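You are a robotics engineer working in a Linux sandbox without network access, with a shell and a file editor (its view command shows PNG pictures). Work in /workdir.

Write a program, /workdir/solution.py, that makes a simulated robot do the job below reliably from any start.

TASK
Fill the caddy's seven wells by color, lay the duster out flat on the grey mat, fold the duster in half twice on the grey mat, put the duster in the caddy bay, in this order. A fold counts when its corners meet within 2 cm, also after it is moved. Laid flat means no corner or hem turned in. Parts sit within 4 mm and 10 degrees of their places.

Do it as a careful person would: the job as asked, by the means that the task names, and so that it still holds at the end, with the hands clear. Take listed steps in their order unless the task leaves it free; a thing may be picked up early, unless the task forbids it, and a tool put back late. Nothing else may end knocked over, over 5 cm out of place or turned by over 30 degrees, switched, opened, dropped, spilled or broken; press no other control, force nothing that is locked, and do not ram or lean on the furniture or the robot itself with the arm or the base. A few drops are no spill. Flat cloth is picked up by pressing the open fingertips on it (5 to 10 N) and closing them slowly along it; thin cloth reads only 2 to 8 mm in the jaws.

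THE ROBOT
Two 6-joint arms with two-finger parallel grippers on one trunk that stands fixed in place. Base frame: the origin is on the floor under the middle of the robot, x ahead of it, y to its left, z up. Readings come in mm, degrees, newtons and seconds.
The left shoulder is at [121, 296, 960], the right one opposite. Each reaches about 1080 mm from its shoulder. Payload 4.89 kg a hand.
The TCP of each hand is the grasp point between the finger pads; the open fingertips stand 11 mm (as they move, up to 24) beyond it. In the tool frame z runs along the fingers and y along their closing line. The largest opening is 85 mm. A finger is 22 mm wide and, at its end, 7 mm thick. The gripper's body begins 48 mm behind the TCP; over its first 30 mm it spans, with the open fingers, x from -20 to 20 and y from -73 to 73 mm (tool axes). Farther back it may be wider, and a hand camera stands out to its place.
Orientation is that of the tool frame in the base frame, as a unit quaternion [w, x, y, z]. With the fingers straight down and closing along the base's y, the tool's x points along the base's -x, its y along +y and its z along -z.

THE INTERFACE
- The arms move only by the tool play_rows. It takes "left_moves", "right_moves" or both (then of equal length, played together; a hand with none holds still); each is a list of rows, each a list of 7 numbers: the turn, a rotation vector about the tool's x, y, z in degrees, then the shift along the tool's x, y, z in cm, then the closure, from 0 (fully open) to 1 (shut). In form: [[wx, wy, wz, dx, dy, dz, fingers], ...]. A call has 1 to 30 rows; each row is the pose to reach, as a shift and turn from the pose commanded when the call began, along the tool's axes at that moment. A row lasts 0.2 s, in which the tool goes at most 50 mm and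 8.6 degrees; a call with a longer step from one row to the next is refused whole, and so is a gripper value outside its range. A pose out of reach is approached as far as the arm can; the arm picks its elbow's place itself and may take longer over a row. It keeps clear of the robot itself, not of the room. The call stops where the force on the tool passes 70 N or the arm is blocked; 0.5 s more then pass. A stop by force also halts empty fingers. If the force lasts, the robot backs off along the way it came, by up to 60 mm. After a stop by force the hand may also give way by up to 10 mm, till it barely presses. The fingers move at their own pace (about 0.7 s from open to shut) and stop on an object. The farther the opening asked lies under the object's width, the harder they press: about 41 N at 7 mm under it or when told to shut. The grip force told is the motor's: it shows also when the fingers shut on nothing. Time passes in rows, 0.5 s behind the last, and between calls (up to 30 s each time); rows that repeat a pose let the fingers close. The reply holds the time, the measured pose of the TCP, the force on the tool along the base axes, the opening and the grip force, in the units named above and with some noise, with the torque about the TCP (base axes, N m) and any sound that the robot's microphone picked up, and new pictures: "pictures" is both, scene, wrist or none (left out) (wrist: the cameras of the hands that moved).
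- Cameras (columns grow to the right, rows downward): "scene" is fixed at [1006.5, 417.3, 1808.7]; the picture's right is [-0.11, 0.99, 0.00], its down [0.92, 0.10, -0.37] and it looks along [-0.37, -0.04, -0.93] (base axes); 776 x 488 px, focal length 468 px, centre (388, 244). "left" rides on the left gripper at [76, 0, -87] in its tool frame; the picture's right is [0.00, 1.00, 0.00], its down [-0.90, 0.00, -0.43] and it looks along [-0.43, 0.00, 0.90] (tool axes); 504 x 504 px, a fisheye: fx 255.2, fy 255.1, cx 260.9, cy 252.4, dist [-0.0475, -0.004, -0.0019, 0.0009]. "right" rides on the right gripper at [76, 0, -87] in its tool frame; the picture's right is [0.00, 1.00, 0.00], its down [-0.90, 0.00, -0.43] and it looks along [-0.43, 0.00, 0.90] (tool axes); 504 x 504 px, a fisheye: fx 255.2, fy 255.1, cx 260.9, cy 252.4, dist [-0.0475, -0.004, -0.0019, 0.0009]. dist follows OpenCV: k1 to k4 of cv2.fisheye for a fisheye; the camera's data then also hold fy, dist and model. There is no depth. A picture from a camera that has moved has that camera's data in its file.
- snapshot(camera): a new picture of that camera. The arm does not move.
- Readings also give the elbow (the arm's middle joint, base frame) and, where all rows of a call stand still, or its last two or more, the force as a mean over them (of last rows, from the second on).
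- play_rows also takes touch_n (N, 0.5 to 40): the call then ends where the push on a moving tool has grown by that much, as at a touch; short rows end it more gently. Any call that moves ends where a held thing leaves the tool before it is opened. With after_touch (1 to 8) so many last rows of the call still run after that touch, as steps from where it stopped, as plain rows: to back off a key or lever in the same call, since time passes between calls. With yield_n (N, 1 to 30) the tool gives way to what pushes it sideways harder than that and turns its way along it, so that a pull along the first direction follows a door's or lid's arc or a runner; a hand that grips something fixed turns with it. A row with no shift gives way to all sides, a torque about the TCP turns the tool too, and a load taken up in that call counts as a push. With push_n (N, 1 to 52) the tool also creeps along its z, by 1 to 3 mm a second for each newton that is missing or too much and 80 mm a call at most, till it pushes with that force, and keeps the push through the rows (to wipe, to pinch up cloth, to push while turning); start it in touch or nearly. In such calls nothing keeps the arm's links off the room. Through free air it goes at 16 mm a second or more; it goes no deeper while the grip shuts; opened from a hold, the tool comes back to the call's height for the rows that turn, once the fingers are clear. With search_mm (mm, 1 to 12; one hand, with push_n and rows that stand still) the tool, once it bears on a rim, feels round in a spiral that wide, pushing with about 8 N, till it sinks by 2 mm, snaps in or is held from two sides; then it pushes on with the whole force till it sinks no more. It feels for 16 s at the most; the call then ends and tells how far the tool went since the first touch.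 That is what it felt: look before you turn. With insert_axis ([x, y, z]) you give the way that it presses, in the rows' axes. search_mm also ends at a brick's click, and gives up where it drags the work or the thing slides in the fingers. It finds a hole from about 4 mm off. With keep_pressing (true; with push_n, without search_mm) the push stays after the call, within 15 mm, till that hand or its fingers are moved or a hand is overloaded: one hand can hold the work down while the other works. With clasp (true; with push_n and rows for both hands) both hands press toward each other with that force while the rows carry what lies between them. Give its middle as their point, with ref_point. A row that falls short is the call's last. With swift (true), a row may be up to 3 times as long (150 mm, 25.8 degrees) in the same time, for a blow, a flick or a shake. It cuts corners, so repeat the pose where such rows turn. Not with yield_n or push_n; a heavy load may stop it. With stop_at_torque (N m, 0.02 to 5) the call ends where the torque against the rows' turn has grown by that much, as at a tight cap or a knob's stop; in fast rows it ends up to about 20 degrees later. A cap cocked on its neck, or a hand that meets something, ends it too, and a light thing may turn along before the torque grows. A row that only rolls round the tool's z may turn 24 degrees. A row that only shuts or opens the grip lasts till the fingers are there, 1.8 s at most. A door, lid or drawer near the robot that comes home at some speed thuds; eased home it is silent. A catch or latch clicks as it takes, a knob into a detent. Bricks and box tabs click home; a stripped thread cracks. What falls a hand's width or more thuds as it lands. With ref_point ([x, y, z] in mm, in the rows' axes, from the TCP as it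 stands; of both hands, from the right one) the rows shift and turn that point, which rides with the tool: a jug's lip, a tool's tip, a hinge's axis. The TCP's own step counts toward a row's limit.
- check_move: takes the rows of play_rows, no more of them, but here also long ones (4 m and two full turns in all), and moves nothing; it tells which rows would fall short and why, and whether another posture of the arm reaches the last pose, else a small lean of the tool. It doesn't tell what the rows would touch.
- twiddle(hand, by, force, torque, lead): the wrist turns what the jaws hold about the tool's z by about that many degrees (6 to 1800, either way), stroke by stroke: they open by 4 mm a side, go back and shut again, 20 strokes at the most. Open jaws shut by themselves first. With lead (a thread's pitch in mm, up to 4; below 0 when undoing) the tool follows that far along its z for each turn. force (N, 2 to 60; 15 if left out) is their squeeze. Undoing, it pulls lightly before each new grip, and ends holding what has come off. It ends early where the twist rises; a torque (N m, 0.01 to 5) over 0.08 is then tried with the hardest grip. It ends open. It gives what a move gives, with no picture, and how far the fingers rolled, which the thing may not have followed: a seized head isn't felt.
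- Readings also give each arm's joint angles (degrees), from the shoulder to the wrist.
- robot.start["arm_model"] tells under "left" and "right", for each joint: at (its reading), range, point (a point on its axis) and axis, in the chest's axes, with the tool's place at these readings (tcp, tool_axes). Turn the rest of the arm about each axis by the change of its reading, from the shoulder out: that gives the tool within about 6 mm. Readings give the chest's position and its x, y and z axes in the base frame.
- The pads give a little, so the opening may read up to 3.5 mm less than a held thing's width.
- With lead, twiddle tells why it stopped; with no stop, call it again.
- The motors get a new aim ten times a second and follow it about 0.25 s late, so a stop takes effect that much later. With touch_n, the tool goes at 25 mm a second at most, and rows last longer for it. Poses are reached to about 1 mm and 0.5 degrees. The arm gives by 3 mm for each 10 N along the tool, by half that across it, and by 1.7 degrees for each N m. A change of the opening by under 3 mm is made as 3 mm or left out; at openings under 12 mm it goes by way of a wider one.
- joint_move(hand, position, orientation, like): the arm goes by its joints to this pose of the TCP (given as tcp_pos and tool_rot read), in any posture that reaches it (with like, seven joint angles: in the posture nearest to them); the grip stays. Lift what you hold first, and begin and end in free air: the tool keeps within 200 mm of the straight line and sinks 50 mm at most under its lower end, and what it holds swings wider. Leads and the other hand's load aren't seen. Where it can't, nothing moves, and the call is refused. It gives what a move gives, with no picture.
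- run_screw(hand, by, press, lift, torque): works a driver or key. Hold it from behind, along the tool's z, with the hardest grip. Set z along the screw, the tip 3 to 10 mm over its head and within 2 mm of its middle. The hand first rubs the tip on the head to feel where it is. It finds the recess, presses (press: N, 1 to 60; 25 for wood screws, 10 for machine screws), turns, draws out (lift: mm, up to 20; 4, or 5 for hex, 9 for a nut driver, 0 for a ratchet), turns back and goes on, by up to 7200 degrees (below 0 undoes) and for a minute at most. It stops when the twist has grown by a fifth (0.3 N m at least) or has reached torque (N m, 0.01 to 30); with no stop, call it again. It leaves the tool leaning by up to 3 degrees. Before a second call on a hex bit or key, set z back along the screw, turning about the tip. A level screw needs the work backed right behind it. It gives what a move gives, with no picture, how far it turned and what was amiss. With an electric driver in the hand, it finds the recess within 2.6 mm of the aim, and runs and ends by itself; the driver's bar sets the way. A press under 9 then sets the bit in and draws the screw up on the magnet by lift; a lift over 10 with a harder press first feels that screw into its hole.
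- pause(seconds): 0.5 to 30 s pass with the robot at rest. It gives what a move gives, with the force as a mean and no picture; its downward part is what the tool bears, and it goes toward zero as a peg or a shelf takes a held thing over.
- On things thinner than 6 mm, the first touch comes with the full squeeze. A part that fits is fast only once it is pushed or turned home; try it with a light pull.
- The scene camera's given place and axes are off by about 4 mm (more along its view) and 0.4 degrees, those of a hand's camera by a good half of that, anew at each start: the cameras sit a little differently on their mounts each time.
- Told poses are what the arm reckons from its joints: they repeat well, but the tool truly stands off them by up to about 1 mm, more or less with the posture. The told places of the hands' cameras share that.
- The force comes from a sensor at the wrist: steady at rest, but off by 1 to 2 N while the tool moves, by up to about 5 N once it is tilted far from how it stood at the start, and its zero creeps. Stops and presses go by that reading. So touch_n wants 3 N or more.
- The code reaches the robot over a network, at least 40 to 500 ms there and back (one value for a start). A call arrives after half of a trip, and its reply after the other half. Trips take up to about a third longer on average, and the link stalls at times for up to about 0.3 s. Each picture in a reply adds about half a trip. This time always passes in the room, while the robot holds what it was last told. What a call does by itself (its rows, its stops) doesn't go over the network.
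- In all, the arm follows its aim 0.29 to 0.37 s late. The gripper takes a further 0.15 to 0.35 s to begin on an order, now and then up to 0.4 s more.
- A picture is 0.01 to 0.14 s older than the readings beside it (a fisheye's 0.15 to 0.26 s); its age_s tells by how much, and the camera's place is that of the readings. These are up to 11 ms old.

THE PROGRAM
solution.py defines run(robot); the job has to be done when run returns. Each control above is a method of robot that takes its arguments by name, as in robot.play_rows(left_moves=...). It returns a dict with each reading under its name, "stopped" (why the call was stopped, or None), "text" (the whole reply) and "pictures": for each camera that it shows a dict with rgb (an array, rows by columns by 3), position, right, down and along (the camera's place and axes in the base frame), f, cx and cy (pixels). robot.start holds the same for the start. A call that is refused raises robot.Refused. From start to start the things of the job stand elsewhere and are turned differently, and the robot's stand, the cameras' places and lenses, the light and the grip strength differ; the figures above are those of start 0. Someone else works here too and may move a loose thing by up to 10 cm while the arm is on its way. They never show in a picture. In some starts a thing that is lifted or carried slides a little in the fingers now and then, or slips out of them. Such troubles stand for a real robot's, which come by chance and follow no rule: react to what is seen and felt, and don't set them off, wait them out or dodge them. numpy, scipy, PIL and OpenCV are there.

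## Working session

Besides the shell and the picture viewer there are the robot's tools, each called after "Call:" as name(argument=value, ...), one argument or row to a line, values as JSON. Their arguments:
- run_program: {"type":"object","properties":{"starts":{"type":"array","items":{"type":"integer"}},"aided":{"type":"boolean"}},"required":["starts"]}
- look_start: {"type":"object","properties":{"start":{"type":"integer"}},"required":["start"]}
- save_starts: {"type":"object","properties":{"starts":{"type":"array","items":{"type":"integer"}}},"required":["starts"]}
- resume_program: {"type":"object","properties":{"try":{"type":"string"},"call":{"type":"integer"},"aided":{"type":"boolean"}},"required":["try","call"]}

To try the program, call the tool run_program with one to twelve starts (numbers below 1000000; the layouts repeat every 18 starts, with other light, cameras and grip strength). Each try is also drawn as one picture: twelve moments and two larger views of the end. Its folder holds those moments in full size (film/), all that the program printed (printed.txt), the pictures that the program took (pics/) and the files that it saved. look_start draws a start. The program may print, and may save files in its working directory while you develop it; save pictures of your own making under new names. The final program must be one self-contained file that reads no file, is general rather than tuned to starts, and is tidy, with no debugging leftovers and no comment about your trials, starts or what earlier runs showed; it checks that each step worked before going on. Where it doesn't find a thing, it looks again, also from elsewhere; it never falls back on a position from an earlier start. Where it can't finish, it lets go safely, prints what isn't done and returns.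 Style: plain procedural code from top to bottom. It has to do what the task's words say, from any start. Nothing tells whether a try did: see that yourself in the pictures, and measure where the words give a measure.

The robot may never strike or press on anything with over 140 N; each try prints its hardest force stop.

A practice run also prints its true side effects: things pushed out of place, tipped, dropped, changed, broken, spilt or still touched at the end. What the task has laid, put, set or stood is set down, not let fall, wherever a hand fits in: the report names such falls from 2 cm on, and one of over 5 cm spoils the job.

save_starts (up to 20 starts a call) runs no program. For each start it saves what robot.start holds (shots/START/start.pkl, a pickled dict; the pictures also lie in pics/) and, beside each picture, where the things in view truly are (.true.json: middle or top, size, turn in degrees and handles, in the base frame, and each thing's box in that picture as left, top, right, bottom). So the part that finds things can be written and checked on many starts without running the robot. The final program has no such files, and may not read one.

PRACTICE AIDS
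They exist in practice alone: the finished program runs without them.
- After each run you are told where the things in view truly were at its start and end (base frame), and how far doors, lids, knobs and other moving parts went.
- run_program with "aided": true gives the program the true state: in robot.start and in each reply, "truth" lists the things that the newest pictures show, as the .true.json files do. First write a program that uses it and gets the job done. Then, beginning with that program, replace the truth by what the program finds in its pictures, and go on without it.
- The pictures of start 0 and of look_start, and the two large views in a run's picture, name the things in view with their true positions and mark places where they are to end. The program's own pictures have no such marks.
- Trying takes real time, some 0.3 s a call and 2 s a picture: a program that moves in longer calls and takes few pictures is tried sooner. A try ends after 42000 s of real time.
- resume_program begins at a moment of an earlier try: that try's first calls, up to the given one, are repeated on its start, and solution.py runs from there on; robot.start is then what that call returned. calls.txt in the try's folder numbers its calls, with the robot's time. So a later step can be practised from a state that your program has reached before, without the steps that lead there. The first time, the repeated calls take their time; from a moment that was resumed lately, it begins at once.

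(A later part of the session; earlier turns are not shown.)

```bash
cd /workdir/dev; sed -n 1,450p cloth.py
```

```text
# ---------------------------------------------------------------- seeing the duster

SIDE = 298.0                               # of the flat duster
EDGE = -260.0                              # of the bench, from the mat's middle
OVERHANG = 17.0                            # lets the fingers take the duster by its faces
PIN = 21.5                                 # from a fold to the finger that holds the cloth down beside it
CLOSE_LOOK = 915.0                         # height of a hand's camera with its fingers just clear of the parts
NEAREST_PINCH = 385.0                      # to a shoulder: a folded arm doesn't press evenly
LATE, TOO_LATE = 4200.0, 6000.0            # seconds; from the first on a doubtful fold is kept, at the second the job is given up


def late():
    return S['now']['clock'] > LATE


def yellowness(rgb):
    return np.nan_to_num((rgb[..., :2].min(-1) - rgb[..., 2]) / (rgb[..., :2].max(-1) + 20.0))


def disc(radius):
    return cv2.getStructuringElement(cv2.MORPH_ELLIPSE, (2 * radius + 1, 2 * radius + 1))


def duster_outline(pic, z=MAT_TOP + 2.0, second=None):
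    """Points 1 mm apart round the largest strongly yellow patch of the bench, counter-clockwise; None if there is none.
    A second picture fills in what is out of the first one's view."""
    grid = plan_grid((130.0, 10.0), (560.0, 330.0), 1.0)
    plan = colours(pic, grid, z)
    yellow = cv2.GaussianBlur(yellowness(np.where(np.isnan(plan), colours(second, grid, z), plan) if second else plan), (0, 0), 1.0)
    if np.sum(yellow > 0.36) < 1500:
        return None
    level = np.percentile(yellow[yellow > 0.36], 75)
    core = cv2.morphologyEx(np.uint8(yellow > 0.66 * level), cv2.MORPH_OPEN, disc(2))
    mask = cv2.morphologyEx(cv2.dilate(core, disc(4)) & (yellow > 0.42 * level), cv2.MORPH_CLOSE, disc(2))
    rings = cv2.findContours(mask, cv2.RETR_EXTERNAL, cv2.CHAIN_APPROX_NONE)[0]
    if not rings:
        return None
    column, row = max(rings, key=cv2.contourArea)[::-1, 0].T
    ring = ndimage.gaussian_filter1d(grid[row, column], 1.5, axis=0, mode='wrap')
    run = np.cumsum(dist(ring, np.roll(ring, 1, 0)))
    return np.column_stack([np.interp(np.arange(run[-1]), run, c, period=run[-1]) for c in ring.T])


def share(ring):
    """How much of the flat duster an outline covers."""
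    return cv2.contourArea(np.float32(ring)) / SIDE ** 2


def cross(a, b):
    return a[..., 0] * b[..., 1] - a[..., 1] * b[..., 0]


def stretch(ring, first, last):
    return np.roll(ring, -first, 0)[:(last - first) % len(ring) + 1]


def line_through(points):
    along, spot = cv2.fitLine(np.float32(points), cv2.DIST_HUBER, 1.0, 0.01, 0.01).reshape(2, 2).astype(float)
    return spot, along * np.sign(along @ (points[-1] - points[0]) + 1e-9)


def meeting(a, b):
    return a[0] + a[1] * cross(b[0] - a[0], b[1]) / (cross(a[1], b[1]) + 1e-9)


def four_corners(ring):
    """Where the four sides of a roughly square-cornered outline meet, counter-clockwise."""
    marks = np.sort(cv2.convexHull(np.float32(ring[::4]), returnPoints=False)[:, 0]) * 4
    hull = ring[marks]
    spans = cross(hull[None, :, None] - hull[:, None, None], hull[None, None, :] - hull[:, None, None])
    i, j = np.unravel_index((spans.max(2) - spans.min(2)).argmax(), spans.shape[:2])
    marks = np.sort(marks[[i, spans[i, j].argmin(), j, spans[i, j].argmax()]])
    sides = [stretch(ring, a, b) for a, b in zip(marks, np.roll(marks, -1))]
    lines = [line_through(side[len(side) // 12:len(side) - len(side) // 12]) for side in sides]
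    return np.array([meeting(lines[k - 1], lines[k]) for k in range(4)])


def side_lengths(ring):
    quad = four_corners(ring)
    return dist(quad, np.roll(quad, -1, 0))


def likely_corners(ring):
    """Points of an outline that may be corners of the cloth: how unlike one each is, its index, and the directions of its two hems."""
    onward, back = (np.roll(ring, -step, 0) - ring for step in (30, -30))
    angle = np.degrees(np.arctan2(cross(onward, back), np.sum(onward * back, 1))) % 360.0
    found = []
    for k in np.flatnonzero((ndimage.minimum_filter1d(angle, 61, mode='wrap') == angle) & (angle < 135.0)):
        hems = stretch(ring, k + 10, k + 70), stretch(ring, k - 70, k - 10)[::-1]
        lines = [line_through(hem) for hem in hems]
        bent = sum(abs(cross(hem - spot, along)).max() for hem, (spot, along) in zip(hems, lines))
        skew = abs(wrap(bearing(lines[1][1]) - bearing(lines[0][1]) - 90.0))
        found.append((min(bent / 5.0, 2.0) + skew / 15.0 + min(dist(meeting(*lines), ring[k]) / 15.0, 1.5), k, lines[0][1], lines[1][1]))
    return found


def hem_at(pic, spot, outward, reach=30.0):
    """Where the yellow ends on a line through `spot`."""
    grid = plan_grid(spot, (reach, 8.0), 0.5, bearing(outward))
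    profile = yellowness(colours(pic, grid, MAT_TOP + 1.0)).mean(0)
    return grid[16, np.convolve(profile, [-1, -1, -1, -1, 0, 1, 1, 1, 1], 'valid').argmax() + 4]


def edge_inside(pic, corner, z):
    """Whether a sharp edge shows near a corner of the folded duster, well inside its outline: a layer that is short or turned in."""
    sharpest, grain = [], []
    for yaw in range(0, 180, 20):
        grid = plan_grid(corner, (88.0, 88.0), 0.5, yaw)
        plan = np.nan_to_num(colours(pic, grid, z))
        yellow = cv2.GaussianBlur(yellowness(plan), (0, 0), 2.0)
        cloth = cv2.morphologyEx(np.uint8(yellow >= 0.6 * np.percentile(yellow, 95)), cv2.MORPH_CLOSE, disc(5))
        for ring in sorted(cv2.findContours(cloth, cv2.RETR_EXTERNAL, cv2.CHAIN_APPROX_SIMPLE)[0], key=cv2.contourArea)[-1:]:
            cv2.fillConvexPoly(cloth, cv2.convexHull(ring), 1)
        inside = (0.5 * ndimage.distance_transform_edt(cloth & (plan.max(2) > 30.0)) > 13.0) & (dist(grid, corner) < 75.0)
        if not inside.any():
            return True
        bend = abs(ndimage.gaussian_filter(tone(plan[..., :2].mean(2)), (5.0, 2.0), order=(0, 2)))[inside]
        sharpest.append(bend.max())
        grain.append(np.median(bend))
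    log('#e%.1f' % (max(sharpest) / np.mean(grain))) #DBG
    return max(sharpest) > 10.5 * np.mean(grain)


def survey():
    """The duster's outline with both hands drawn back; a hand's camera looks at what the scene camera misses."""
    for hand in HANDS + HANDS:
        park(hand)
    scene = snap('scene')
    ring, spots = duster_outline(scene), np.array([(0.0, -60.0), (300.0, -60.0), (0.0, 160.0), (300.0, 160.0), (-200.0, -150.0)])
    dbg_cloth('survey') #DBG
    if ring is not None:
        half = np.array(scene['rgb'].shape[1::-1]) / 2
        cut = ring[(abs(project(scene, np.insert(ring, 2, MAT_TOP, 1)) - half) > half - 3.0).any(1)]
        if not len(cut) and share(ring) > 0.08:
            return ring
        spots = [(cut if len(cut) else ring).mean(0) - [0.0, 30.0], *spots]
    for spot in spots:
        ring = duster_outline(scene, second=without_hand(look_from(S['lead'], spot, 1100.0, 0.0)))
        park(S['lead'])
        log('# second look') #DBG
        if ring is not None and share(ring) > 0.08:
            return ring
    raise Trouble('the duster is not to be seen')


def view_over(centre, yaw, height):
    """A picture from above, taken along `yaw`, which makes it truest across that line."""
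    hand, aside = S['lead'], 0.4 * (height - CLOSE_LOOK)
    views = [(at(centre + side * aside * heading(a), height) - rot(a, 8.0) @ LENS, rot(a, 8.0))
             for side, rot in ((-1.0, reach_rot), (1.0, tool_rot)) for a in (yaw, yaw + 180.0)]
    views = [view for view in views if margin(hand, *view) > 0.0]
    if views:
        travel(hand, *views[0], 0.0)
    return without_hand(look(hand) if views else look_from(hand, centre, height, 0.0))


# ---------------------------------------------------------------- planning for one or both hands

def tip_pose(tip, R, opening=0.0):
    """The TCP's place with the fingertips over `tip` and their lowest edge at its height."""
    return tip - finger_length(opening) * R[:, 2] + 11.0 * abs(R[2, 0]) * UP


def arm_gap(poses):
    """The least gap between the two arms, taken as chains of balls."""
    chains = []
    for hand, (p, R) in poses.items():
        base, elbow, fore, neck, wrist, _ = posture(hand, p, R)[2]
        side, flange = neck - fore, p - 110.0 * R[:, 2]
        links = [(base + side, elbow + side, 70.0), (elbow, fore, 50.0), (neck, wrist, 50.0), (wrist, flange, 50.0), (flange, p, 30.0), (flange, p + R @ LENS, 30.0)]
        chains.append(np.concatenate([np.linspace([*a, radius], [*b, radius], 12) for a, b, radius in links]))
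    a, b = chains[0][:, None], chains[-1]
    return np.min(np.linalg.norm(a[..., :3] - b[:, :3], axis=2) - a[..., 3] - b[:, 3]) if len(chains) > 1 else np.inf


def reaching(hand, tip, R, opening=0.0):
    """TCP and rotation that bring the fingertips to `tip`, swung outward as far as the reach asks for, and that swing
    (degrees; infinite if none does). Near the bench both fingertips stay at one height."""
    height, outward = tip[2] - MAT_TOP, np.cross(at(tip - shoulder(hand), 0.0), UP)
    pivots = [R[:, 1] * np.sign(R[:, 1] @ outward + 1e-9)] * int(height < 20.0) + [outward] * int(height > 10.0)
    for axis, swing in itertools.product(pivots, range(0, 58, 3)):
        Q = turn(axis, swing) @ R
        if min(margin(hand, tip_pose(tip + rise * UP, Q), Q) for rise in (0.0, 70.0 * (height < 20.0))) > 6.0:
            return tip_pose(tip, Q, opening), Q, swing
    return tip_pose(tip, R, opening), R, np.inf


def splayed(tip, yaw, other):
    """The tool's rotation along `yaw`, leaning away from the other hand's fingertips where they are close."""
    return tool_rot(yaw, np.clip((240.0 - dist(tip, other)) / 5.0, 0.0, 22.0) * np.sign(heading(yaw) @ (other - tip)[:2]))


def plan_ways(ways):
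    """Fingertip places and rotations along each hand's way, a list of places and closing directions that begins with the pinch;
    None if the arms can't go there."""
    choices = []
    for (hand, way), other in zip(ways.items(), reversed(ways.values())):
        choices.append([])
        for side in (90.0, -90.0):
            track = [(tip, splayed(tip, closing + side, near)) for (tip, closing), (near, _) in zip(way, other)]
            poses = [reaching(hand, *stop) for stop in track]
            swings, rolls = np.array([(swing, posture(hand, p, R)[1]) for p, R, swing in poses]).T
            if swings.max() < np.inf and np.all(abs(np.diff(rolls)) < 150.0) and dist(way[0][0], shoulder(hand)) > NEAREST_PINCH:
                above = poses[0][0] + 70.0 * UP, poses[0][1]
                choices[-1].append((swings.max() + 2 * swings[0] + abs(rolls).max() / 10, track, [above] + [stop[:2] for stop in poses]))
    for combination in sorted(itertools.product(*choices), key=lambda c: sum(choice[0] for choice in c)):
        if all(arm_gap(dict(zip(ways, poses))) > 12.0 for poses in zip(*[choice[2] for choice in combination])):
            return dict(zip(ways, [choice[1] for choice in combination]))
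    return None


def bar_ways(grips, route):
    """Ways for two hands that hold the ends of a line of cloth. `grips` gives each hand's pinch as place and closing direction,
    `route` the line's middle, height, bearing from the left hand to the right, and length."""
    ways = {}
    for hand, sign in zip(HANDS, (-0.5, 0.5)):
        xy, closing = grips[hand]
        ways[hand] = [(at(xy, MAT_TOP), closing)]
        across = 90.0 * round(wrap(closing - route[0][2]) / 90.0)
        ways[hand] += [(at(middle + sign * length * heading(yaw), MAT_TOP + z), yaw + across) for middle, z, yaw, length in route]
    return ways


def swung(grips, height, start, yaw):
    """A route that lifts a line of cloth to this height and takes it, turning, to a new place."""
    line = grips['right'][0] - grips['left'][0]
    middle, length = (grips['right'][0] + grips['left'][0]) / 2, np.linalg.norm(line)
    turning = wrap(yaw - bearing(line))
    steps = [(0.0, 60.0), (0.25, height), (0.5, height), (0.75, height), (1.0, height)]
    return [(middle + t * (start - middle), z, bearing(line) + t * turning, length) for t, z in steps]


# ---------------------------------------------------------------- handling cloth

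def together(*legs, speed=150.0, **options):
    """Moves hands in step. Each leg gives, by hand, (place, rotation, opening) and the least number of rows."""
    now = {hand: (*pose(hand), S['opening'][hand]) for stops, _ in legs for hand in stops}
    tracks = {hand: [] for hand in now}
    for stops, rows in legs:
        for hand, old in now.items():
            now[hand] = p, R, _ = [a if b is None else b for a, b in zip(old, (*stops.get(hand, ()), None, None, None))]
            rows = max(rows, np.linalg.norm(p - old[0]) / (0.2 * speed), np.degrees(Rotation.from_matrix(old[1].T @ R).magnitude()) / 8.0)
        for hand in now:
            tracks[hand].append((*now[hand], np.ceil(rows)))
    return play({hand: sample(hand, track, speed) for hand, track in tracks.items()}, **options)


def shifted(hands, shift):
    return {hand: (pose(hand)[0] + shift,) for hand in hands}


def opened(hands, opening):
    return {hand: (None, None, opening) for hand in hands}


def has_cloth(hands):
    return all(0.8 < width(hand) < 18.0 for hand in hands)


def press(grips, opening, push=7.5, floor=MAT_TOP):
    """Sets the open fingertips on the cloth, at a place and with a rotation for each hand."""
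    over = lambda z: {hand: (tip_pose(at(xy, floor + z), R, opening), R, opening) for hand, (xy, R) in grips.items()}
    together((over(22.0), 2), (over(7.0), 3))
    together((opened(grips, opening), 7), push_n=push)


def gather(hands, push=7.5):
    """Closes the pressed fingers slowly along the cloth and eases off."""
    if not together((opened(hands, 0.0), 9), ({}, 2), push_n=push) and 'force' not in (S['now']['stopped'] or ''):
        log('  GATHER CUT', S['now']['text'][:400].replace('\n', ' '), [S['now'][h + '_joint angles'] for h in hands]) #DBG
        together((opened(hands, 0.0), 1), ({}, 3), push_n=push)
    log('  gathered', [(round(force(hand)[2], 1), width(hand)) for hand in hands], S['now']['stopped'] or '') #DBG
    together((shifted(hands, 6.0 * UP), 2), ({}, 2))
    return has_cloth(hands)


def follow(tracks, first, last=None, speed=130.0):
    """Takes the held cloth along a part of the planned tracks, keeping each hand as far off its track as it is now.
    Tells whether the cloth is still in the fingers."""
    off = {hand: track[first - 1][1].T @ at(fingertips(hand) - track[first - 1][0], 0.0) for hand, track in tracks.items()}
    legs = [({hand: reaching(hand, tip + at(R @ off[hand], 0.0), R)[:2] for hand, (tip, R) in zip(tracks, stops)}, 1) for stops in zip(*tracks.values())]
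    arrived = together(*legs[first:last], speed=speed)
    if not arrived: log('LOST', [width(hand) for hand in HANDS]) #DBG
    return has_cloth(tracks) and (arrived or together(legs[first:last][-1], speed=speed) or has_cloth(tracks))


def fingertips(hand):
    p, R = pose(hand)
    return p + finger_length(S['opening'][hand]) * R[:, 2]


def hands_apart():
    return dist(fingertips('left'), fingertips('right'))


def rise_clear(hands):
    """Lifts the empty hands off the bench, drawing the right one aside where the arms would meet."""
    together((shifted(hands, 26.0 * UP), 3))
    (p, R), left = pose('right'), pose('left')
    if arm_gap({'left': left, 'right': (p + 70.0 * UP, R)}) < 25.0:
        aside = [p + at(120.0 * heading(yaw), 15.0) for yaw in range(0, 360, 30)]
        move('right', (max(aside, key=lambda q: min(arm_gap({'left': left, 'right': (q, R)}), 3.0 * margin('right', q, R))), R))
    together((shifted(hands, 35.0 * UP), 2))


def let_go(hands, opening=30.0):
    """Lays down whatever still hangs from the hands, opens and rises."""
    laden = [hand for hand in hands if S['opening'][hand] == 0.0 and has_cloth([hand]) and fingertips(hand)[2] > MAT_TOP + 50.0]
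    if len(laden) == 1:
        hand, tip = laden[0], fingertips(laden[0])
        park(HANDS[hand == 'left'])
        goals = [reaching(hand, at([20.0, -20.0] + 150.0 * heading(yaw), MAT_TOP + 20.0), pose(hand)[1]) for yaw in range(0, 360, 30)]
        move(hand, max(goals, key=lambda goal: dist(goal[0], tip) - goal[2])[:2], speed=130.0)
    elif laden:
        together((shifted(laden, (MAT_TOP + 25.0 - min(fingertips(hand)[2] for hand in laden)) * UP), 1), speed=130.0)
    hands = laden or hands
    together((opened(hands, opening), 3), ({}, 2))
    rise_clear(hands)


def iron(strokes, length=85.0, floor=MAT_TOP):
    """Holds the cloth down with one fingertip while the other slides outward over it, turning out what is turned in.
    `strokes` gives, by hand, the place that is held, the outward direction and the tool's rotation."""
    spread = lambda opening, z: {hand: (tip_pose(at(held + opening / 2 * outward, z[hand]), R, opening), R, opening) for hand, (held, outward, R) in strokes.items()}
    together((spread(14.0, dict.fromkeys(strokes, floor + 35.0)), 2))
    press({hand: (held + 7.0 * outward, R) for hand, (held, outward, R) in strokes.items()}, 14.0, 6.0, floor)
    level = {hand: fingertips(hand)[2] - 11.0 * abs(R[2, 0]) for hand, (_, _, R) in strokes.items()}
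    together(*[(spread(opening, level), 1) for opening in np.linspace(18.0, length, int(length / 5))], ({}, 2), push_n=6.0)
    log('  ironed', [(force(h).round().tolist(), width(h)) for h in strokes], S['now']['stopped'] or '') #DBG
    together(({hand: (pose(hand)[0] + 8.0 * UP, None, 85.0) for hand in strokes}, 2))
    together((shifted(strokes, 40.0 * UP), 1))


def level_spot(xy, R, opening, inward):
    """The nearest place inward where both fingertips stand on one side of the mat's edge."""
    for spot in xy + np.arange(0.0, 45.0, 3.0)[:, None] * inward:
        first, second = ((abs(spot + side * (opening / 2 + 3.0) * R[:2, 1]) < MAT_HALF).all() for side in (-1.0, 1.0))
        if first == second:
            return spot
    return xy


def arrive(poses):
    """Brings the hands to their poses one after the other; where the arms would meet on the way, in the other order."""
    for first in (S['lead'], *HANDS):
        order = sorted(poses, key=lambda hand: hand != first)
        if all(travel(hand, *poses[hand]) for hand in order):
            return True
        for hand in order[::-1] + order:
            park(hand)
    return False


def hover(tracks, opening):
    """Brings the hands over the pinches that their tracks begin with."""
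    rotation = {hand: reaching(hand, *track[0])[1] for hand, track in tracks.items()}
    return arrive({hand: (tip_pose(tracks[hand][0][0] + 70.0 * UP, R), R, opening) for hand, R in rotation.items()})


def pinch_corners(tracks, corners, opening):
    """Looks at each corner from close above, corrects the aim by what it sees, and pinches."""
    if not hover(tracks, 85.0):
        return False
    grips = {}
    for hand, (corner, inward) in corners.items():
        ring, R = duster_outline(look(hand)), reaching(hand, *tracks[hand][0])[1]
        near = [] if ring is None else ring[dist(ring, corner) < 28.0]
        if len(near) < 20:
            return False
        seen = near[np.argmin(near @ inward)]
        log('  corner', hand, corner, seen - corner) #DBG
        grips[hand] = level_spot(tracks[hand][0][0][:2] + seen - corner, R, opening, inward), R
    press(grips, opening)
    return gather(list(grips))


# ---------------------------------------------------------------- laying the duster flat

def room_to_pinch(xy):
    """Whether the open fingers find the bench here, clear of the caddy."""
    return not over_caddy(xy, 45.0) and xy[1] > EDGE + 22.0


def tip_grips(ring, toward):
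    """Pinches at the likely corners of an outline, those farthest along `toward` first: the corner with its inward direction,
    and the pinch's place with its closing direction."""
    grips = []
    for _, k, onward, back in sorted(likely_corners(ring), key=lambda c: c[0] - ring[c[1]] @ toward):
        for hem, across in itertools.permutations(sorted((onward, back), key=lambda along: -along @ toward)):
            grips.append(((ring[k], unit(onward + back)), (ring[k] + 31.0 * hem + 13.0 * across, bearing(hem))))
    return [grip for grip in grips if room_to_pinch(grip[1][0])]


def drag_by_corner(grips, goal, ahead, stops):
    """Takes the duster by the first corner that the hand reaches and gets hold of, and draws it along `ahead` to the goal.
    `stops` are places on the way, as their distances before the goal and their heights."""
    hand, missed = S['lead'], []
    for (held, (xy, closing)), turning in itertools.product(grips, (1.0, 0.5, 0.0)):
        trailing = closing + turning * wrap(bearing(-ahead) - bearing(held[1]))
        way = [(at(xy, MAT_TOP), closing), (at(xy + 25.0 * ahead, MAT_TOP + 60.0), closing)]
        way += [(at(goal - short * ahead, MAT_TOP + z), trailing) for short, z in (*stops, (30.0, 65.0), (-5.0, 35.0), (0.0, 18.0))]
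        tracks = len(missed) < 3 and closing not in missed and plan_ways({hand: way})
        if tracks:
            log('drag', held[0], round(closing), stops[0]) #DBG
            pinched = pinch_corners(tracks, {hand: held}, 45.0)
            if pinched:
                follow(tracks, 1)
            let_go([hand], 45.0)
            if pinched:
                return
            missed.append(closing)


def drag_onto_mat(ring):
    """Draws the duster low across the mat by one corner, which opens it out behind."""
    goal = np.array([-140.0, -10.0])
    ahead = unit(goal - ring.mean(0))
    drag_by_corner(tip_grips(ring, ahead / 40.0), goal, ahead, [(0.65 * dist(ring, goal).min(), 70.0)])


def lift_from_bay(ring):
    """Takes the duster back to the mat by a pinch near its last fold."""
    hand, bay = S['lead'], on_caddy(BAY)
    spot = bay + [np.clip(ring[abs(ring[:, 1] - bay[1]) < 10.0, 0].max() - bay[0] - 40.0, 0.0, 40.0), 0.0]
    stops = ((spot, 6.0, 0.0), (spot, 60.0, 0.0), (bay - [30.0, 0.0], 290.0, 0.0), ((260.0, -170.0), 290.0, 45.0),
             ((40.0, -190.0), 250.0, 90.0), ((30.0, -130.0), 150.0, 90.0), ((20.0, 30.0), 80.0, 90.0), ((20.0, 70.0), 20.0, 90.0))
    tracks = plan_ways({hand: [(at(xy, MAT_TOP + z), closing) for xy, z, closing in stops]})
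    log('# lift', bool(tracks)) #DBG
    if tracks and hover(tracks, 43.0):
        press({hand: (spot, reaching(hand, *tracks[hand][0])[1])}, 43.0, floor=WELL_FLOOR + 4.0)
        if gather([hand]):
            follow(tracks, 1)
        let_go([hand], 45.0)


def lay_frame():
    """The bearing from the left hand to the right at which both reach well, and the place for the flat duster."""
    return (-80.0, np.array([14.0, -30.0])) if S['oblique'] else (0.0, np.array([0.0, -42.0]))


def plan_lay(grips, side, span, reach, height):
    """Tracks that hang the duster between the hands, stretch it to `span` and lay it down on the mat to one side,
    with the hands ending `reach` beyond the mat's middle; and the way that it is drawn."""
    yaw, centre = lay_frame()
    ahead = heading(yaw + 90.0 * side)
    end = centre + reach * ahead
    route = swung(grips, height, end - (height - 20.0) * ahead, yaw)
    stops = (height - 20.0, height), (height - 45.0, height - 50.0), (80.0, 80.0), (10.0, 25.0), (0.0, 12.0)
```

```bash
cd /workdir/dev; sed -n 451,860p cloth.py
```

```text
    route += [(end - back * ahead, z, route[-1][2], span) for back, z in stops]
    return all(room_to_pinch(xy) for xy, _ in grips.values()) and plan_ways(bar_ways(grips, route)), ahead


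def hang_and_lay(tracks, held, opening):
    """Pinches two corners, hangs the duster taut between them and lays it down; tells whether it is still held."""
    if not (pinch_corners(tracks, held, opening) and follow(tracks, 1, 6)):
        return False
    together(({hand: reaching(hand, *track[6])[:2] for hand, track in tracks.items()}, 8), touch_n=6.0)
    log('  taut', hands_apart().round(), width('left'), width('right')) #DBG
    for k in range(6, len(tracks['left'])):
        (left, _), (right, _) = stops = [tracks[hand][k] for hand in HANDS]
        tips = (left + right) / 2 + np.outer([-0.5, 0.5], hands_apart() * unit(right - left))
        for hand, (_, R), tip, other in zip(HANDS, stops, tips, tips[::-1]):
            tracks[hand][k] = tip, splayed(tip, bearing(R[:, 1]) - 90.0, other)
    return has_cloth(HANDS) and follow(tracks, 7)


def open_out(ring, folded):
    """Opens a bunched or twice folded duster. Hung from any point, its lowest one is a corner; hung from that, the opposite
    corner is lowest. Stretched between those two, it falls into a triangle, whose short sides are hems."""
    ahead = heading(-15.0)
    toward = heading(-135.0) / 20.0 if folded else ahead / 100.0
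    for _ in range(3):
        drag_by_corner(tip_grips(ring, toward), np.array([255.0, -130.0]), ahead, [(360.0, 250.0), (380.0, 425.0), (365.0, 370.0)])
        ring, toward = survey(), -ahead / 10.0
        log('# rope', round(np.ptp(ring @ ahead))) #DBG
        if np.ptp(ring @ ahead) > 335.0:
            break
    for ends in itertools.product(tip_grips(ring, -ahead / 10.0)[:4], tip_grips(ring, ahead / 10.0)[:4]):
        held, grips = ({hand: end[k] for hand, end in zip(HANDS, ends)} for k in (0, 1))
        tracks, _ = plan_lay(grips, -1, 375.0, 85.0, 240.0)
        if tracks:
            log('# stretch') #DBG
            hang_and_lay(tracks, held, 45.0)
            let_go(HANDS, 45.0)
            break
    ring = survey()
    lay_by_hem(ring, likely_corners(ring))


def lay_hem_down(tracks, ahead):
    """Lets the held hem go, tips it forward and irons it out at both corners."""
    ends, S['ironed'] = {hand: fingertips(hand)[:2] for hand in HANDS}, ahead
    together(({hand: (pose(hand)[0] + at(18.0 * ahead, -5.0), None, 40.0) for hand in HANDS}, 5),
             (shifted(HANDS, at(28.0 * ahead, -5.0)), 3), (shifted(HANDS, at(28.0 * ahead, 35.0)), 2))
    rotation = {hand: reaching(hand, at(ends[hand] + 20.0 * ahead, MAT_TOP), tracks[hand][-1][1])[1] for hand in HANDS}
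    for back in (55.0, 25.0):
        iron({hand: (ends[hand] - back * ahead, ahead, rotation[hand]) for hand in HANDS})
    rise_clear(HANDS)
    for hand in HANDS:
        park(hand, 35.0 * (S['oblique'] and hand == 'left'))


def hem_flaw(ring, a, b):
    """How unlike one whole hem the outline is between two corners. A short one must have a notch, where a pleat ends."""
    chord, hem = ring[b[1]] - ring[a[1]], stretch(ring, a[1], b[1])
    slack, aside = SIDE - np.linalg.norm(chord), cross(hem - hem[0], unit(chord))
    hull = cv2.convexHull(np.float32([*hem, hem.mean(0) + 200.0 * heading(bearing(chord) + 90.0)]))
    notch = max(cv2.pointPolygonTest(hull, tuple(point), True) for point in hem[::3])
    return a[0] + b[0] + max(slack / np.interp(notch, [4.0, 9.0], [20.0, 100.0]), -slack / 4.0 - 2.0) + aside.max() / 20.0 + 9.0 * (slack > 175.0)


def hem_grip(corner, along, other):
    """Place and closing direction of a pinch across the hem that leaves a corner by `along`.
    It is farther along at a narrow corner, and at one that is off the bench."""
    inward = heading(bearing(along) + 90.0 * np.sign(cross(along, other)))
    narrow = np.clip((other @ along - 0.35) / 0.35, 0.0, 1.0)
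    spots = corner + np.arange(16.0 + 30.0 * narrow, 70.0, 4.0)[:, None] * along + (30.0 - 9.0 * narrow) * inward
    return next(filter(room_to_pinch, spots), spots[0]), bearing(inward)


def lay_by_hem(ring, corners, worst=14.0):
    """Hangs the duster from the two likeliest ends of a hem and lays it on the mat; False if no such hem is in reach.
    Where it can be, it is flipped: drawn over itself, so that the held hem comes to lie on top and can be ironed out."""
    hems = [(hem_flaw(ring, a, b), a, b) for a, b in itertools.permutations(corners, 2)]
    unflipped = 2.5 if share(ring) < 0.75 else worst
    choices = [(flaw + unflipped * (not flipped), a, b, flipped) for flaw, a, b in hems if flaw < worst for flipped in (True, False)]
    for _, a, b, flipped in sorted(choices, key=lambda choice: choice[0]):
        order = 1 if (ring[b[1]] - ring[a[1]]) @ heading(lay_frame()[0]) > 0.0 else -1
        ends = dict(zip(HANDS, [(ring[a[1]], a[2], a[3]), (ring[b[1]], b[3], b[2])][::order]))
        tracks, ahead = plan_lay({hand: hem_grip(*end) for hand, end in ends.items()}, order if flipped else -order, SIDE - 36.0, SIDE / 2 - 55.0, 290.0)
        if tracks:
            log('lay', round(_, 1), ring[a[1]].round(), ring[b[1]].round(), ahead.round(), flipped) #DBG
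            if hang_and_lay(tracks, {hand: (corner, unit(along + other)) for hand, (corner, along, other) in ends.items()}, 40.0) and flipped and hands_apart() > 225.0:
                lay_hem_down(tracks, ahead)
            else:
                let_go(HANDS, 45.0)
            return True
    return False


def unfold(ring):
    """Hangs the doubled duster from the loose hem of its top layer, which lets the other layer fall away; False if that is out of reach."""
    return lay_by_hem(ring, [(3.0 * (ring[k, 0] > ring[:, 0].mean()), k, *hems) for _, k, *hems in likely_corners(ring)])


def on_mat(ring):
    return bool((abs(ring) < MAT_HALF + 3.0).all())


def corner_lack(ring):
    """The corners that an outline's sides make, and how far it stays from each."""
    quad = four_corners(ring)
    return quad, np.array([dist(ring, corner).min() for corner in quad])


def bluntness(ring, corner):
    """How much of the outline's tip is missing near this corner, going by the hems right beside it."""
    k = dist(ring, corner).argmin()
    return dist(ring, meeting(line_through(stretch(ring, k - 40, k - 14)), line_through(stretch(ring, k + 14, k + 40)))).min()


def corners_out(ring, slack):
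    log('#b%d' % max(bluntness(ring, c) for c in four_corners(ring))) #DBG
    return all(max(lack, bluntness(ring, corner)) < slack for corner, lack in zip(*corner_lack(ring)))


def iron_corners(ring, slack):
    """Irons outward over each corner that is turned in; False if there is none in reach."""
    quad, lacks = corner_lack(ring)
    ironed = False
    for corner, lack in zip(quad[lacks > slack], lacks[lacks > slack]):
        outward = unit(corner - quad.mean(0))
        held, length = corner - (2.0 * lack + 32.0) * outward, min(2.0 * lack + 40.0, 78.0)
        for hand in sorted(HANDS, key=lambda hand: abs(dist(shoulder(hand), held) - 650.0)):
            tracks = plan_ways({hand: [(at(held + along * outward, MAT_TOP), bearing(outward)) for along in (7.0, length / 2)]})
            if tracks and hover(tracks, 14.0):
                log('#i%d' % lack) #DBG
                iron({hand: (held, outward, max((reaching(hand, *stop) for stop in tracks[hand]), key=lambda found: found[2])[1])}, length)
                rise_clear([hand])
                park(hand)
                ironed = True
                break
    return ironed


def lies_flat(ring, slack):
    if share(ring) < 0.88:
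        return False
    quad, lack = corner_lack(ring)
    sides = side_lengths(ring)
    dent = max(cv2.pointPolygonTest(np.float32(quad), tuple(point), True) for point in ring[::5])
    log('flat?', round(share(ring), 3), sides.round(), np.round(lack, 1), round(dent, 1)) #DBG
    return share(ring) > 0.985 - slack / 250.0 and max(SIDE - 8.0 - sides.min(), lack.max() + 1.5, dent - 2.0) < slack and on_mat(ring)


def lay_flat(folded):
    """Drags, hangs and irons the duster till it lies flat on the mat; tells its outline.
    The longer it gets no flatter, the more freely the corners are chosen; once it is nearly flat, the worst ones are taken."""
    chance, widest, stalls, slack, touched_up = np.random.default_rng(int(S['now']['clock'])), 0.0, 0, 10.0, False
    S['ironed'] = np.zeros(2)
    while S['now']['clock'] < TOO_LATE:
        ring = survey()
        if lies_flat(ring, slack):
            ring = measured(ring, MAT_TOP + 2.0)
            if ring is not None and corners_out(ring, slack + 1.0) and plan_fold(crease_line(ring)):
                return ring
            ring = survey()
        touched_up = not touched_up and share(ring) > 0.92 and on_mat(ring) and iron_corners(ring, slack - 2.0)
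        if touched_up:
            continue
        slack = min(slack + 0.5 * (share(ring) > 0.92), 14.0)
        stalls = 0 if share(ring) > widest + 0.03 else stalls + 1
        widest = max(widest, share(ring))
        corners = [((flaw if share(ring) < 0.92 else max(3.0 - flaw, 0.0)) + min(stalls, 2) * chance.random(), *rest) for flaw, *rest in likely_corners(ring)]
        if cv2.pointPolygonTest(np.float32(ring), tuple(on_caddy(BAY)), True) > 20.0:
            lift_from_bay(ring)
        elif ring[:, 0].mean() > MAT_HALF[0]:
            drag_onto_mat(ring)
        elif folded and 0.4 < share(ring) < 0.6 and unfold(ring):
            folded = False
        elif share(ring) < (0.7 if stalls % 4 == 3 else 0.4 if folded else 0.33) or not lay_by_hem(ring, corners, 14.0 if share(ring) > 0.42 else 7.0):
            open_out(ring, folded)
            widest, folded = 0.0, False
    raise Trouble('the duster does not lie flat')


# ---------------------------------------------------------------- the first fold

def midline(ring, yaw):
    """The middles of the two opposite sides of an outline that lie along `yaw`, in that order."""
    quad = four_corners(ring)
    middles = (quad + np.roll(quad, -1, 0)) / 2
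    k = np.argmin(middles @ heading(yaw))
    return middles[k], middles[k - 2]


def measured(ring, z):
    """The duster's outline after a close look along its midline; None where that doesn't agree with `ring`.
    Along the line of sight the place of `ring` is the truer one."""
    near, far = midline(ring, 90.0)
    close = duster_outline(view_over((near + far) / 2, bearing(far - near), 1100.0), z)
    if close is None or abs(share(close) - share(ring)) > 0.08:
        return None
    off = ((near + far) - np.sum(midline(close, 90.0), 0)) / 2
    log('close', round(share(close), 3), side_lengths(close).round(1), four_corners(close).round().astype(int).tolist(), 'off', off.round(1)) #DBG
    return close + (off @ unit(far - near)) * unit(far - near) if np.linalg.norm(off) < 12.0 else None


def crease_line(ring):
    """The ends of the cloth's own midline. Ironing leaves a low ridge, so the ironed half looks narrower than it is."""
    near, far = midline(ring, 90.0)
    across = heading(bearing(far - near) - 90.0)
    slack = SIDE - 1.0 - 2.0 * np.mean([dist(end, (near + far) / 2) for end in midline(ring, bearing(across))])
    return np.array([near, far]) + np.clip(slack / 2, 0.0, 5.0) * round(S['ironed'] @ across) * across


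def plan_fold(line):
    """Tracks that lift the duster by this line, trail its halves to the right and lay it down with one end over the bench's edge."""
    along, end = unit(line[1] - line[0]), np.array([188.0 if S['oblique'] else 110.0, EDGE - OVERHANG + dist(*line) / 2])
    stops = (265.0, 30.0, 124.0), (150.0, 30.0, 106.0), (105.0, 0.0, 93.0), (20.0, 0.0, 22.0), (0.0, 0.0, 12.0)
    for inside, far in itertools.product((25.0, 40.0, 55.0), sorted(HANDS, key=lambda hand: hand != S['lead'])):
        grips = {hand: (line[1] - inside * along if hand == far else line[0] + inside * along, bearing(along) + 90.0) for hand in HANDS}
        route = swung(grips, 165.0, end + [-270.0, 30.0], -90.0 if far == 'left' else 90.0)
        route += [(end + [-back, inward], z, *route[-1][2:]) for back, inward, z in stops]
        tracks = plan_ways(bar_ways(grips, route))
        if tracks:
            log('  plan', inside, far) #DBG
            return tracks
    return None


def fold_once(ring):
    """Doubles the flat duster by hanging it from its midline. A thick pinch has taken more of one half and is let go."""
    line = crease_line(ring)
    log('fold 1', *line, 'mid', *midline(ring, 90.0), 'ironed', S['ironed'].round(1)); dbg_cloth('flat') #DBG
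    tracks = plan_fold(line)
    for hand in HANDS:
        park(hand)
    if hover(tracks, 43.0):
        press({hand: (track[0][0], reaching(hand, *track[0])[1]) for hand, track in tracks.items()}, 43.0)
        if gather(HANDS) and max(map(width, HANDS)) < 5.9:
            follow(tracks, 1)
        let_go(HANDS)


def lies_folded(ring, long_side):
    """Whether an outline is that of the duster folded with its layers on one another: a layer that is off sticks out."""
    if abs(share(ring) * 2.0 * SIDE / long_side - 1.0) > 0.2:
        return False
    quad, lack = corner_lack(ring)
    excess = np.sort(side_lengths(ring)) - [SIDE / 2, SIDE / 2, long_side, long_side]
    dent = max(abs(cv2.pointPolygonTest(np.float32(quad), tuple(point), True)) for point in ring[::5])
    log('folded?', round(share(ring), 3), excess.round(1), lack.round(1), round(dent, 1)); dbg_save(long_side, ring) #DBG
    return excess.max() < 21.0 and excess[-1] * (long_side == SIDE) < 5.0 and excess.min() > -22.0 and lack.max() < 17.0 and dent < 15.0


# ---------------------------------------------------------------- the second fold

def face_rot(hand, tilt):
    """Fingers slanting down toward the bench, one above the other; wrist and camera keep away from the other hand."""
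    return turn([1.0, 0.0, 0.0], tilt) @ tool_rot(0.0 if hand == 'left' else 180.0, 7.0)


def jaw_pose(tip, R, opening=0.0):
    """TCP, rotation and opening with the end of the lower finger's pad at `tip`."""
    return np.asarray(tip, float) + opening / 2 * np.sign(R[1, 1]) * R[:, 1] - finger_length(opening) * R[:, 2], R, opening


def face_leg(xs, ys, z, tilt):
    """A leg that brings the shut fingertips of both hands to these places, slanting as much more as the reach asks for."""
    stops = {}
    for hand, x, y in zip(HANDS, xs, np.broadcast_to(ys, 2)):
        slants = [jaw_pose([x, y, MAT_TOP + z], face_rot(hand, slant)) for slant in np.arange(tilt, 61.0, 3.0)]
        stops[hand] = next((stop for stop in slants if margin(hand, *stop[:2]) > 6.0), slants[-1])
    return stops, 1


def edge_poses(xs, out, z, opening):
    """Poses with the lower fingertips at these places along the bench's edge, so far out from it and so high over it."""
    return {hand: jaw_pose([x, EDGE - out, TABLE + z], face_rot(hand, 50.0 if S['oblique'] else 60.0), opening) for hand, x in zip(HANDS, xs)}


def take_overhang(xs):
    """Brings a finger of each hand up under the cloth that juts over the bench's edge and closes the other one on it."""
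    stop = lambda *place: edge_poses(xs, *place)
    together((stop(35.0, -36.0, 85.0), 2))
    for out in (2.8, 5.5):
        together((stop(out, -36.0, 85.0), 4), ({}, 1))
        if together((stop(out, -12.0, 85.0), 8), touch_n=6.0):
            together((stop(out, 5.0, 85.0), 3), ({}, 1), *[(stop(3.5, 5.0, w), 1) for w in np.linspace(76.0, 0.0, 10)], ({}, 3))
            log('# faces', [width(hand) for hand in HANDS], out) #DBG
            return all(1.2 < width(hand) < 5.5 for hand in HANDS)
    together((stop(35.0, -36.0, 85.0), 2), (stop(35.0, 20.0, 85.0), 2))
    return False


def slip_out():
    """Lifts the upper fingers off the cloth and draws the lower ones out from under it."""
    held = {hand: (fingertips(hand), pose(hand)[1]) for hand in HANDS}
    stop = lambda back, up: {hand: jaw_pose(tip + [0.0, -back, up], R, 16.0) for hand, (tip, R) in held.items()}
    together((stop(0.0, 0.0), 3), ({}, 2), (stop(24.0, 3.0), 5), (stop(50.0, 80.0), 2))


def trailing_corner(pic, x, outward):
    """The near corner, on the side toward `outward`, of the cloth that trails from the hands."""
    end = hem_at(pic, np.array([x, -193.0]), heading(-90.0), 45.0)
    side = hem_at(pic, end + 15.0 * outward + [0.0, 18.0], outward, 35.0)
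    return np.array([side[0], hem_at(pic, np.array([side[0], end[1]]) - 14.0 * outward, heading(-90.0), 15.0)[1]])


def bring_end_back(xs, sides):
    """Lays the held end of the duster on the one that trails under it; False where that one, seen from below now, isn't even."""
    together(face_leg(xs, -108.0, 80.0, 15.0), ({}, 3), speed=100.0)
    pics = [snap(hand) for hand in HANDS]
    corners = np.array([trailing_corner(pic, x, heading(yaw)) for pic, x, yaw in zip(pics, xs, (180.0, 0.0))])
    log('  trailing', corners.round(1).tolist()); dbg_cloth('back') #DBG
    xs, ys = xs + np.mean(corners[:, 0] - sides) - 5.0, corners[:, 1] + 11.0
    together(face_leg(xs, ys + 15.0, 25.0, 40.0), face_leg(xs, ys, 11.0, 45.0), ({}, 2), speed=80.0)
    return late() or not edge_inside(pics[0], corners[0], MAT_TOP + 3.0)


def fold_again(ring):
    """Takes the doubled duster by its jutting end, wipes it over the bench's edge onto the mat and brings that end back onto the other.
    False where it has to be laid out anew."""
    band = ring[abs(ring[:, 1] - EDGE - 8.0) < 8.0]
    if len(band) < 20 or abs(np.ptp(band[:, 0]) - SIDE / 2) > 25.0:
        return False
    sides = np.array([band[:, 0].min(), band[:, 0].max()])
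    xs = sides + [16.0, -16.0]
    overhangs = 1.25 * (EDGE - np.array([ring[abs(ring[:, 0] - x) < 10.0, 1].min() for x in xs]))
    log('# over', overhangs.round()) #DBG
    park(S['lead'])
    if not (abs(overhangs - 20.0).max() < 11.0 and overhangs[1] - overhangs[0] < 9.5 and arrive(edge_poses(xs, 35.0, 70.0, 85.0))):
        return False
    even = True
    if take_overhang(xs):
        dbg_cloth('gripped', 'left') #DBG
        aside = min(0.0, MAT_HALF[0] - 18.0 - sides[1])
        way = [(EDGE - 30.0, 290.0, 15.0), (EDGE - 42.0, 290.0, 15.0), (EDGE - 38.0, 170.0, 15.0), (EDGE - 38.0, 170.0, 15.0),
               (-180.0, 100.0, 15.0), (-50.0, 100.0, 21.0), (32.0, 108.0, 27.0)]
        together(face_leg(xs, EDGE - 5.0, 40.0, 45.0), *[face_leg(xs + aside, *stop) for stop in way], ({}, 2), speed=140.0)
        even = has_cloth(HANDS)
        if even:
            even = bring_end_back(xs + aside, sides + aside)
        else:
            together(face_leg(xs + aside, *way[-1]), face_leg(xs + aside, 32.0, 15.0, 45.0), speed=140.0)
    slip_out()
    return even


# ---------------------------------------------------------------- stowing


def scoop(hand, fold, outward, R):
    """Holds the folded duster down with one fingertip near its fold, while the other slides on the mat and turns the fold up against it.
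    Tells whether the fingers hold just the four layers; where they don't, the next try takes a wider or a narrower flap."""
    def stop(opening, z):
        Q = turn(np.cross(UP, at(outward, 0.0)), np.degrees(4.0 / (max(opening, 12.0) + 7.0))) @ R
        return tip_pose(at(fold - flap * outward, z), Q, opening) + opening / 2 * np.sign(Q[:2, 1] @ outward) * Q[:, 1], Q, opening

    flap, span, push = S['flap'], S['flap'] + 17.0, 17.0
    travel(hand, *stop(span, MAT_TOP + 70.0))
    expected, fold = fold, hem_at(look(hand), fold, outward)
    log('# fold seen', round((fold - expected) @ outward, 1), flap) #DBG
    if dist(fold, expected) > 10.0:
        return False
    move(hand, stop(span, MAT_TOP + 26.0), (*stop(span, MAT_TOP + 9.0), 3))
    move(hand, (None, None, None, 8), push_n=push)
    z = pose(hand)[0][2] - stop(span, 0.0)[0][2]
    move(hand, *[stop(opening, z) for opening in np.arange(span - 3.5, 11.0, -3.5)], stop(0.0, z), (None, None, None, 4), push_n=push)
    taken = width(hand)
    move(hand, (pose(hand)[0] + 9.0 * UP, None, None, 2), (None, None, None, 2))
    log('  scooped %s>%s' % (taken, width(hand))); dbg_cloth('scooped', hand) #DBG
    S['flap'] = flap + 3.0 * np.sign(8.5 - taken)
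    return width(hand) > 2.2 and taken < 8.5


def stow(ring):
    """Takes the folded duster by the middle of its last fold, swings it round on the mat and draws it over the wall into the bay.
    It never hangs free, which would let its layers part. Tells whether it got as far as the caddy."""
    hand, (loose, fold) = S['lead'], midline(ring, 90.0)
    sight_caddy(hand)
    closing, yaw = bearing(fold - loose), (S['caddy'][1] + 45.0) % 90.0 - 45.0
    outward, pivot = heading(closing), loose + SIDE / 4 * heading(closing - 90.0)
    arm = axes(closing) @ (fold - PIN * outward - pivot)
    swing = zip(np.linspace(closing, yaw + 10.0, 7), np.linspace(0.0, 12.0, 7), [0.0] + [14.0] * 5 + [22.0])
    way = [(at(pivot + (arm + [onward, 0.0]) @ axes(angle), MAT_TOP + z), angle) for angle, onward, z in swing]
    lay = (-140.0, 70.0), (-10.0, 70.0), (46.0, 45.0), (58.0, 22.0), (56.0, 12.0)
    way += [(at(on_caddy(BAY) + step * heading(yaw), WELL_FLOOR + z), yaw) for step, z in lay]
    tracks = plan_ways({hand: way}) if room_to_pinch(fold) else None
    log('stow', bool(tracks)); dbg_cloth('packet') #DBG
    if not tracks:
        return False
    if scoop(hand, fold, outward, reaching(hand, *tracks[hand][0])[1]):
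        follow(tracks, 1, speed=80.0)
    there = over_caddy(fingertips(hand)[:2])
    let_go([hand], 24.0 if there else PIN + 10.0)
    return there


def well_folded(ring, long_side, toward, z):
    """Checks the folded duster's outline, then looks closely at its loose corner, which lies `toward` from its middle."""
    if ring is None or late() or not lies_folded(ring, long_side):
        return ring is not None and late()
    quad = four_corners(ring)
    corner = quad[np.argmax(quad @ heading(toward))]
    pic = view_over(corner - 21.0 * heading(toward), 90.0, CLOSE_LOOK)
    dbg_save('close%d' % toward if z != MAT_TOP + 3.0 else 'doubled', ring, pic) #DBG
    return not edge_inside(pic, corner, z)


def in_bay():
    """The duster's outline if it lies inside the bay, else None."""
    ring = duster_outline(view_over(on_caddy(BAY), 90.0, 965.0), WELL_FLOOR + 6.0)
    dbg_cloth('stowed') #DBG
    if ring is not None: log('# bay', side_lengths(ring).round(), ((ring - on_caddy(BAY)) @ axes(S['caddy'][1]).T).min(0), ((ring - on_caddy(BAY)) @ axes(S['caddy'][1]).T).max(0)) #DBG
    return ring if ring is not None and abs((ring - on_caddy(BAY)) @ axes(S['caddy'][1]).T).max() < BAY_HALF + 10.0 else None
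```

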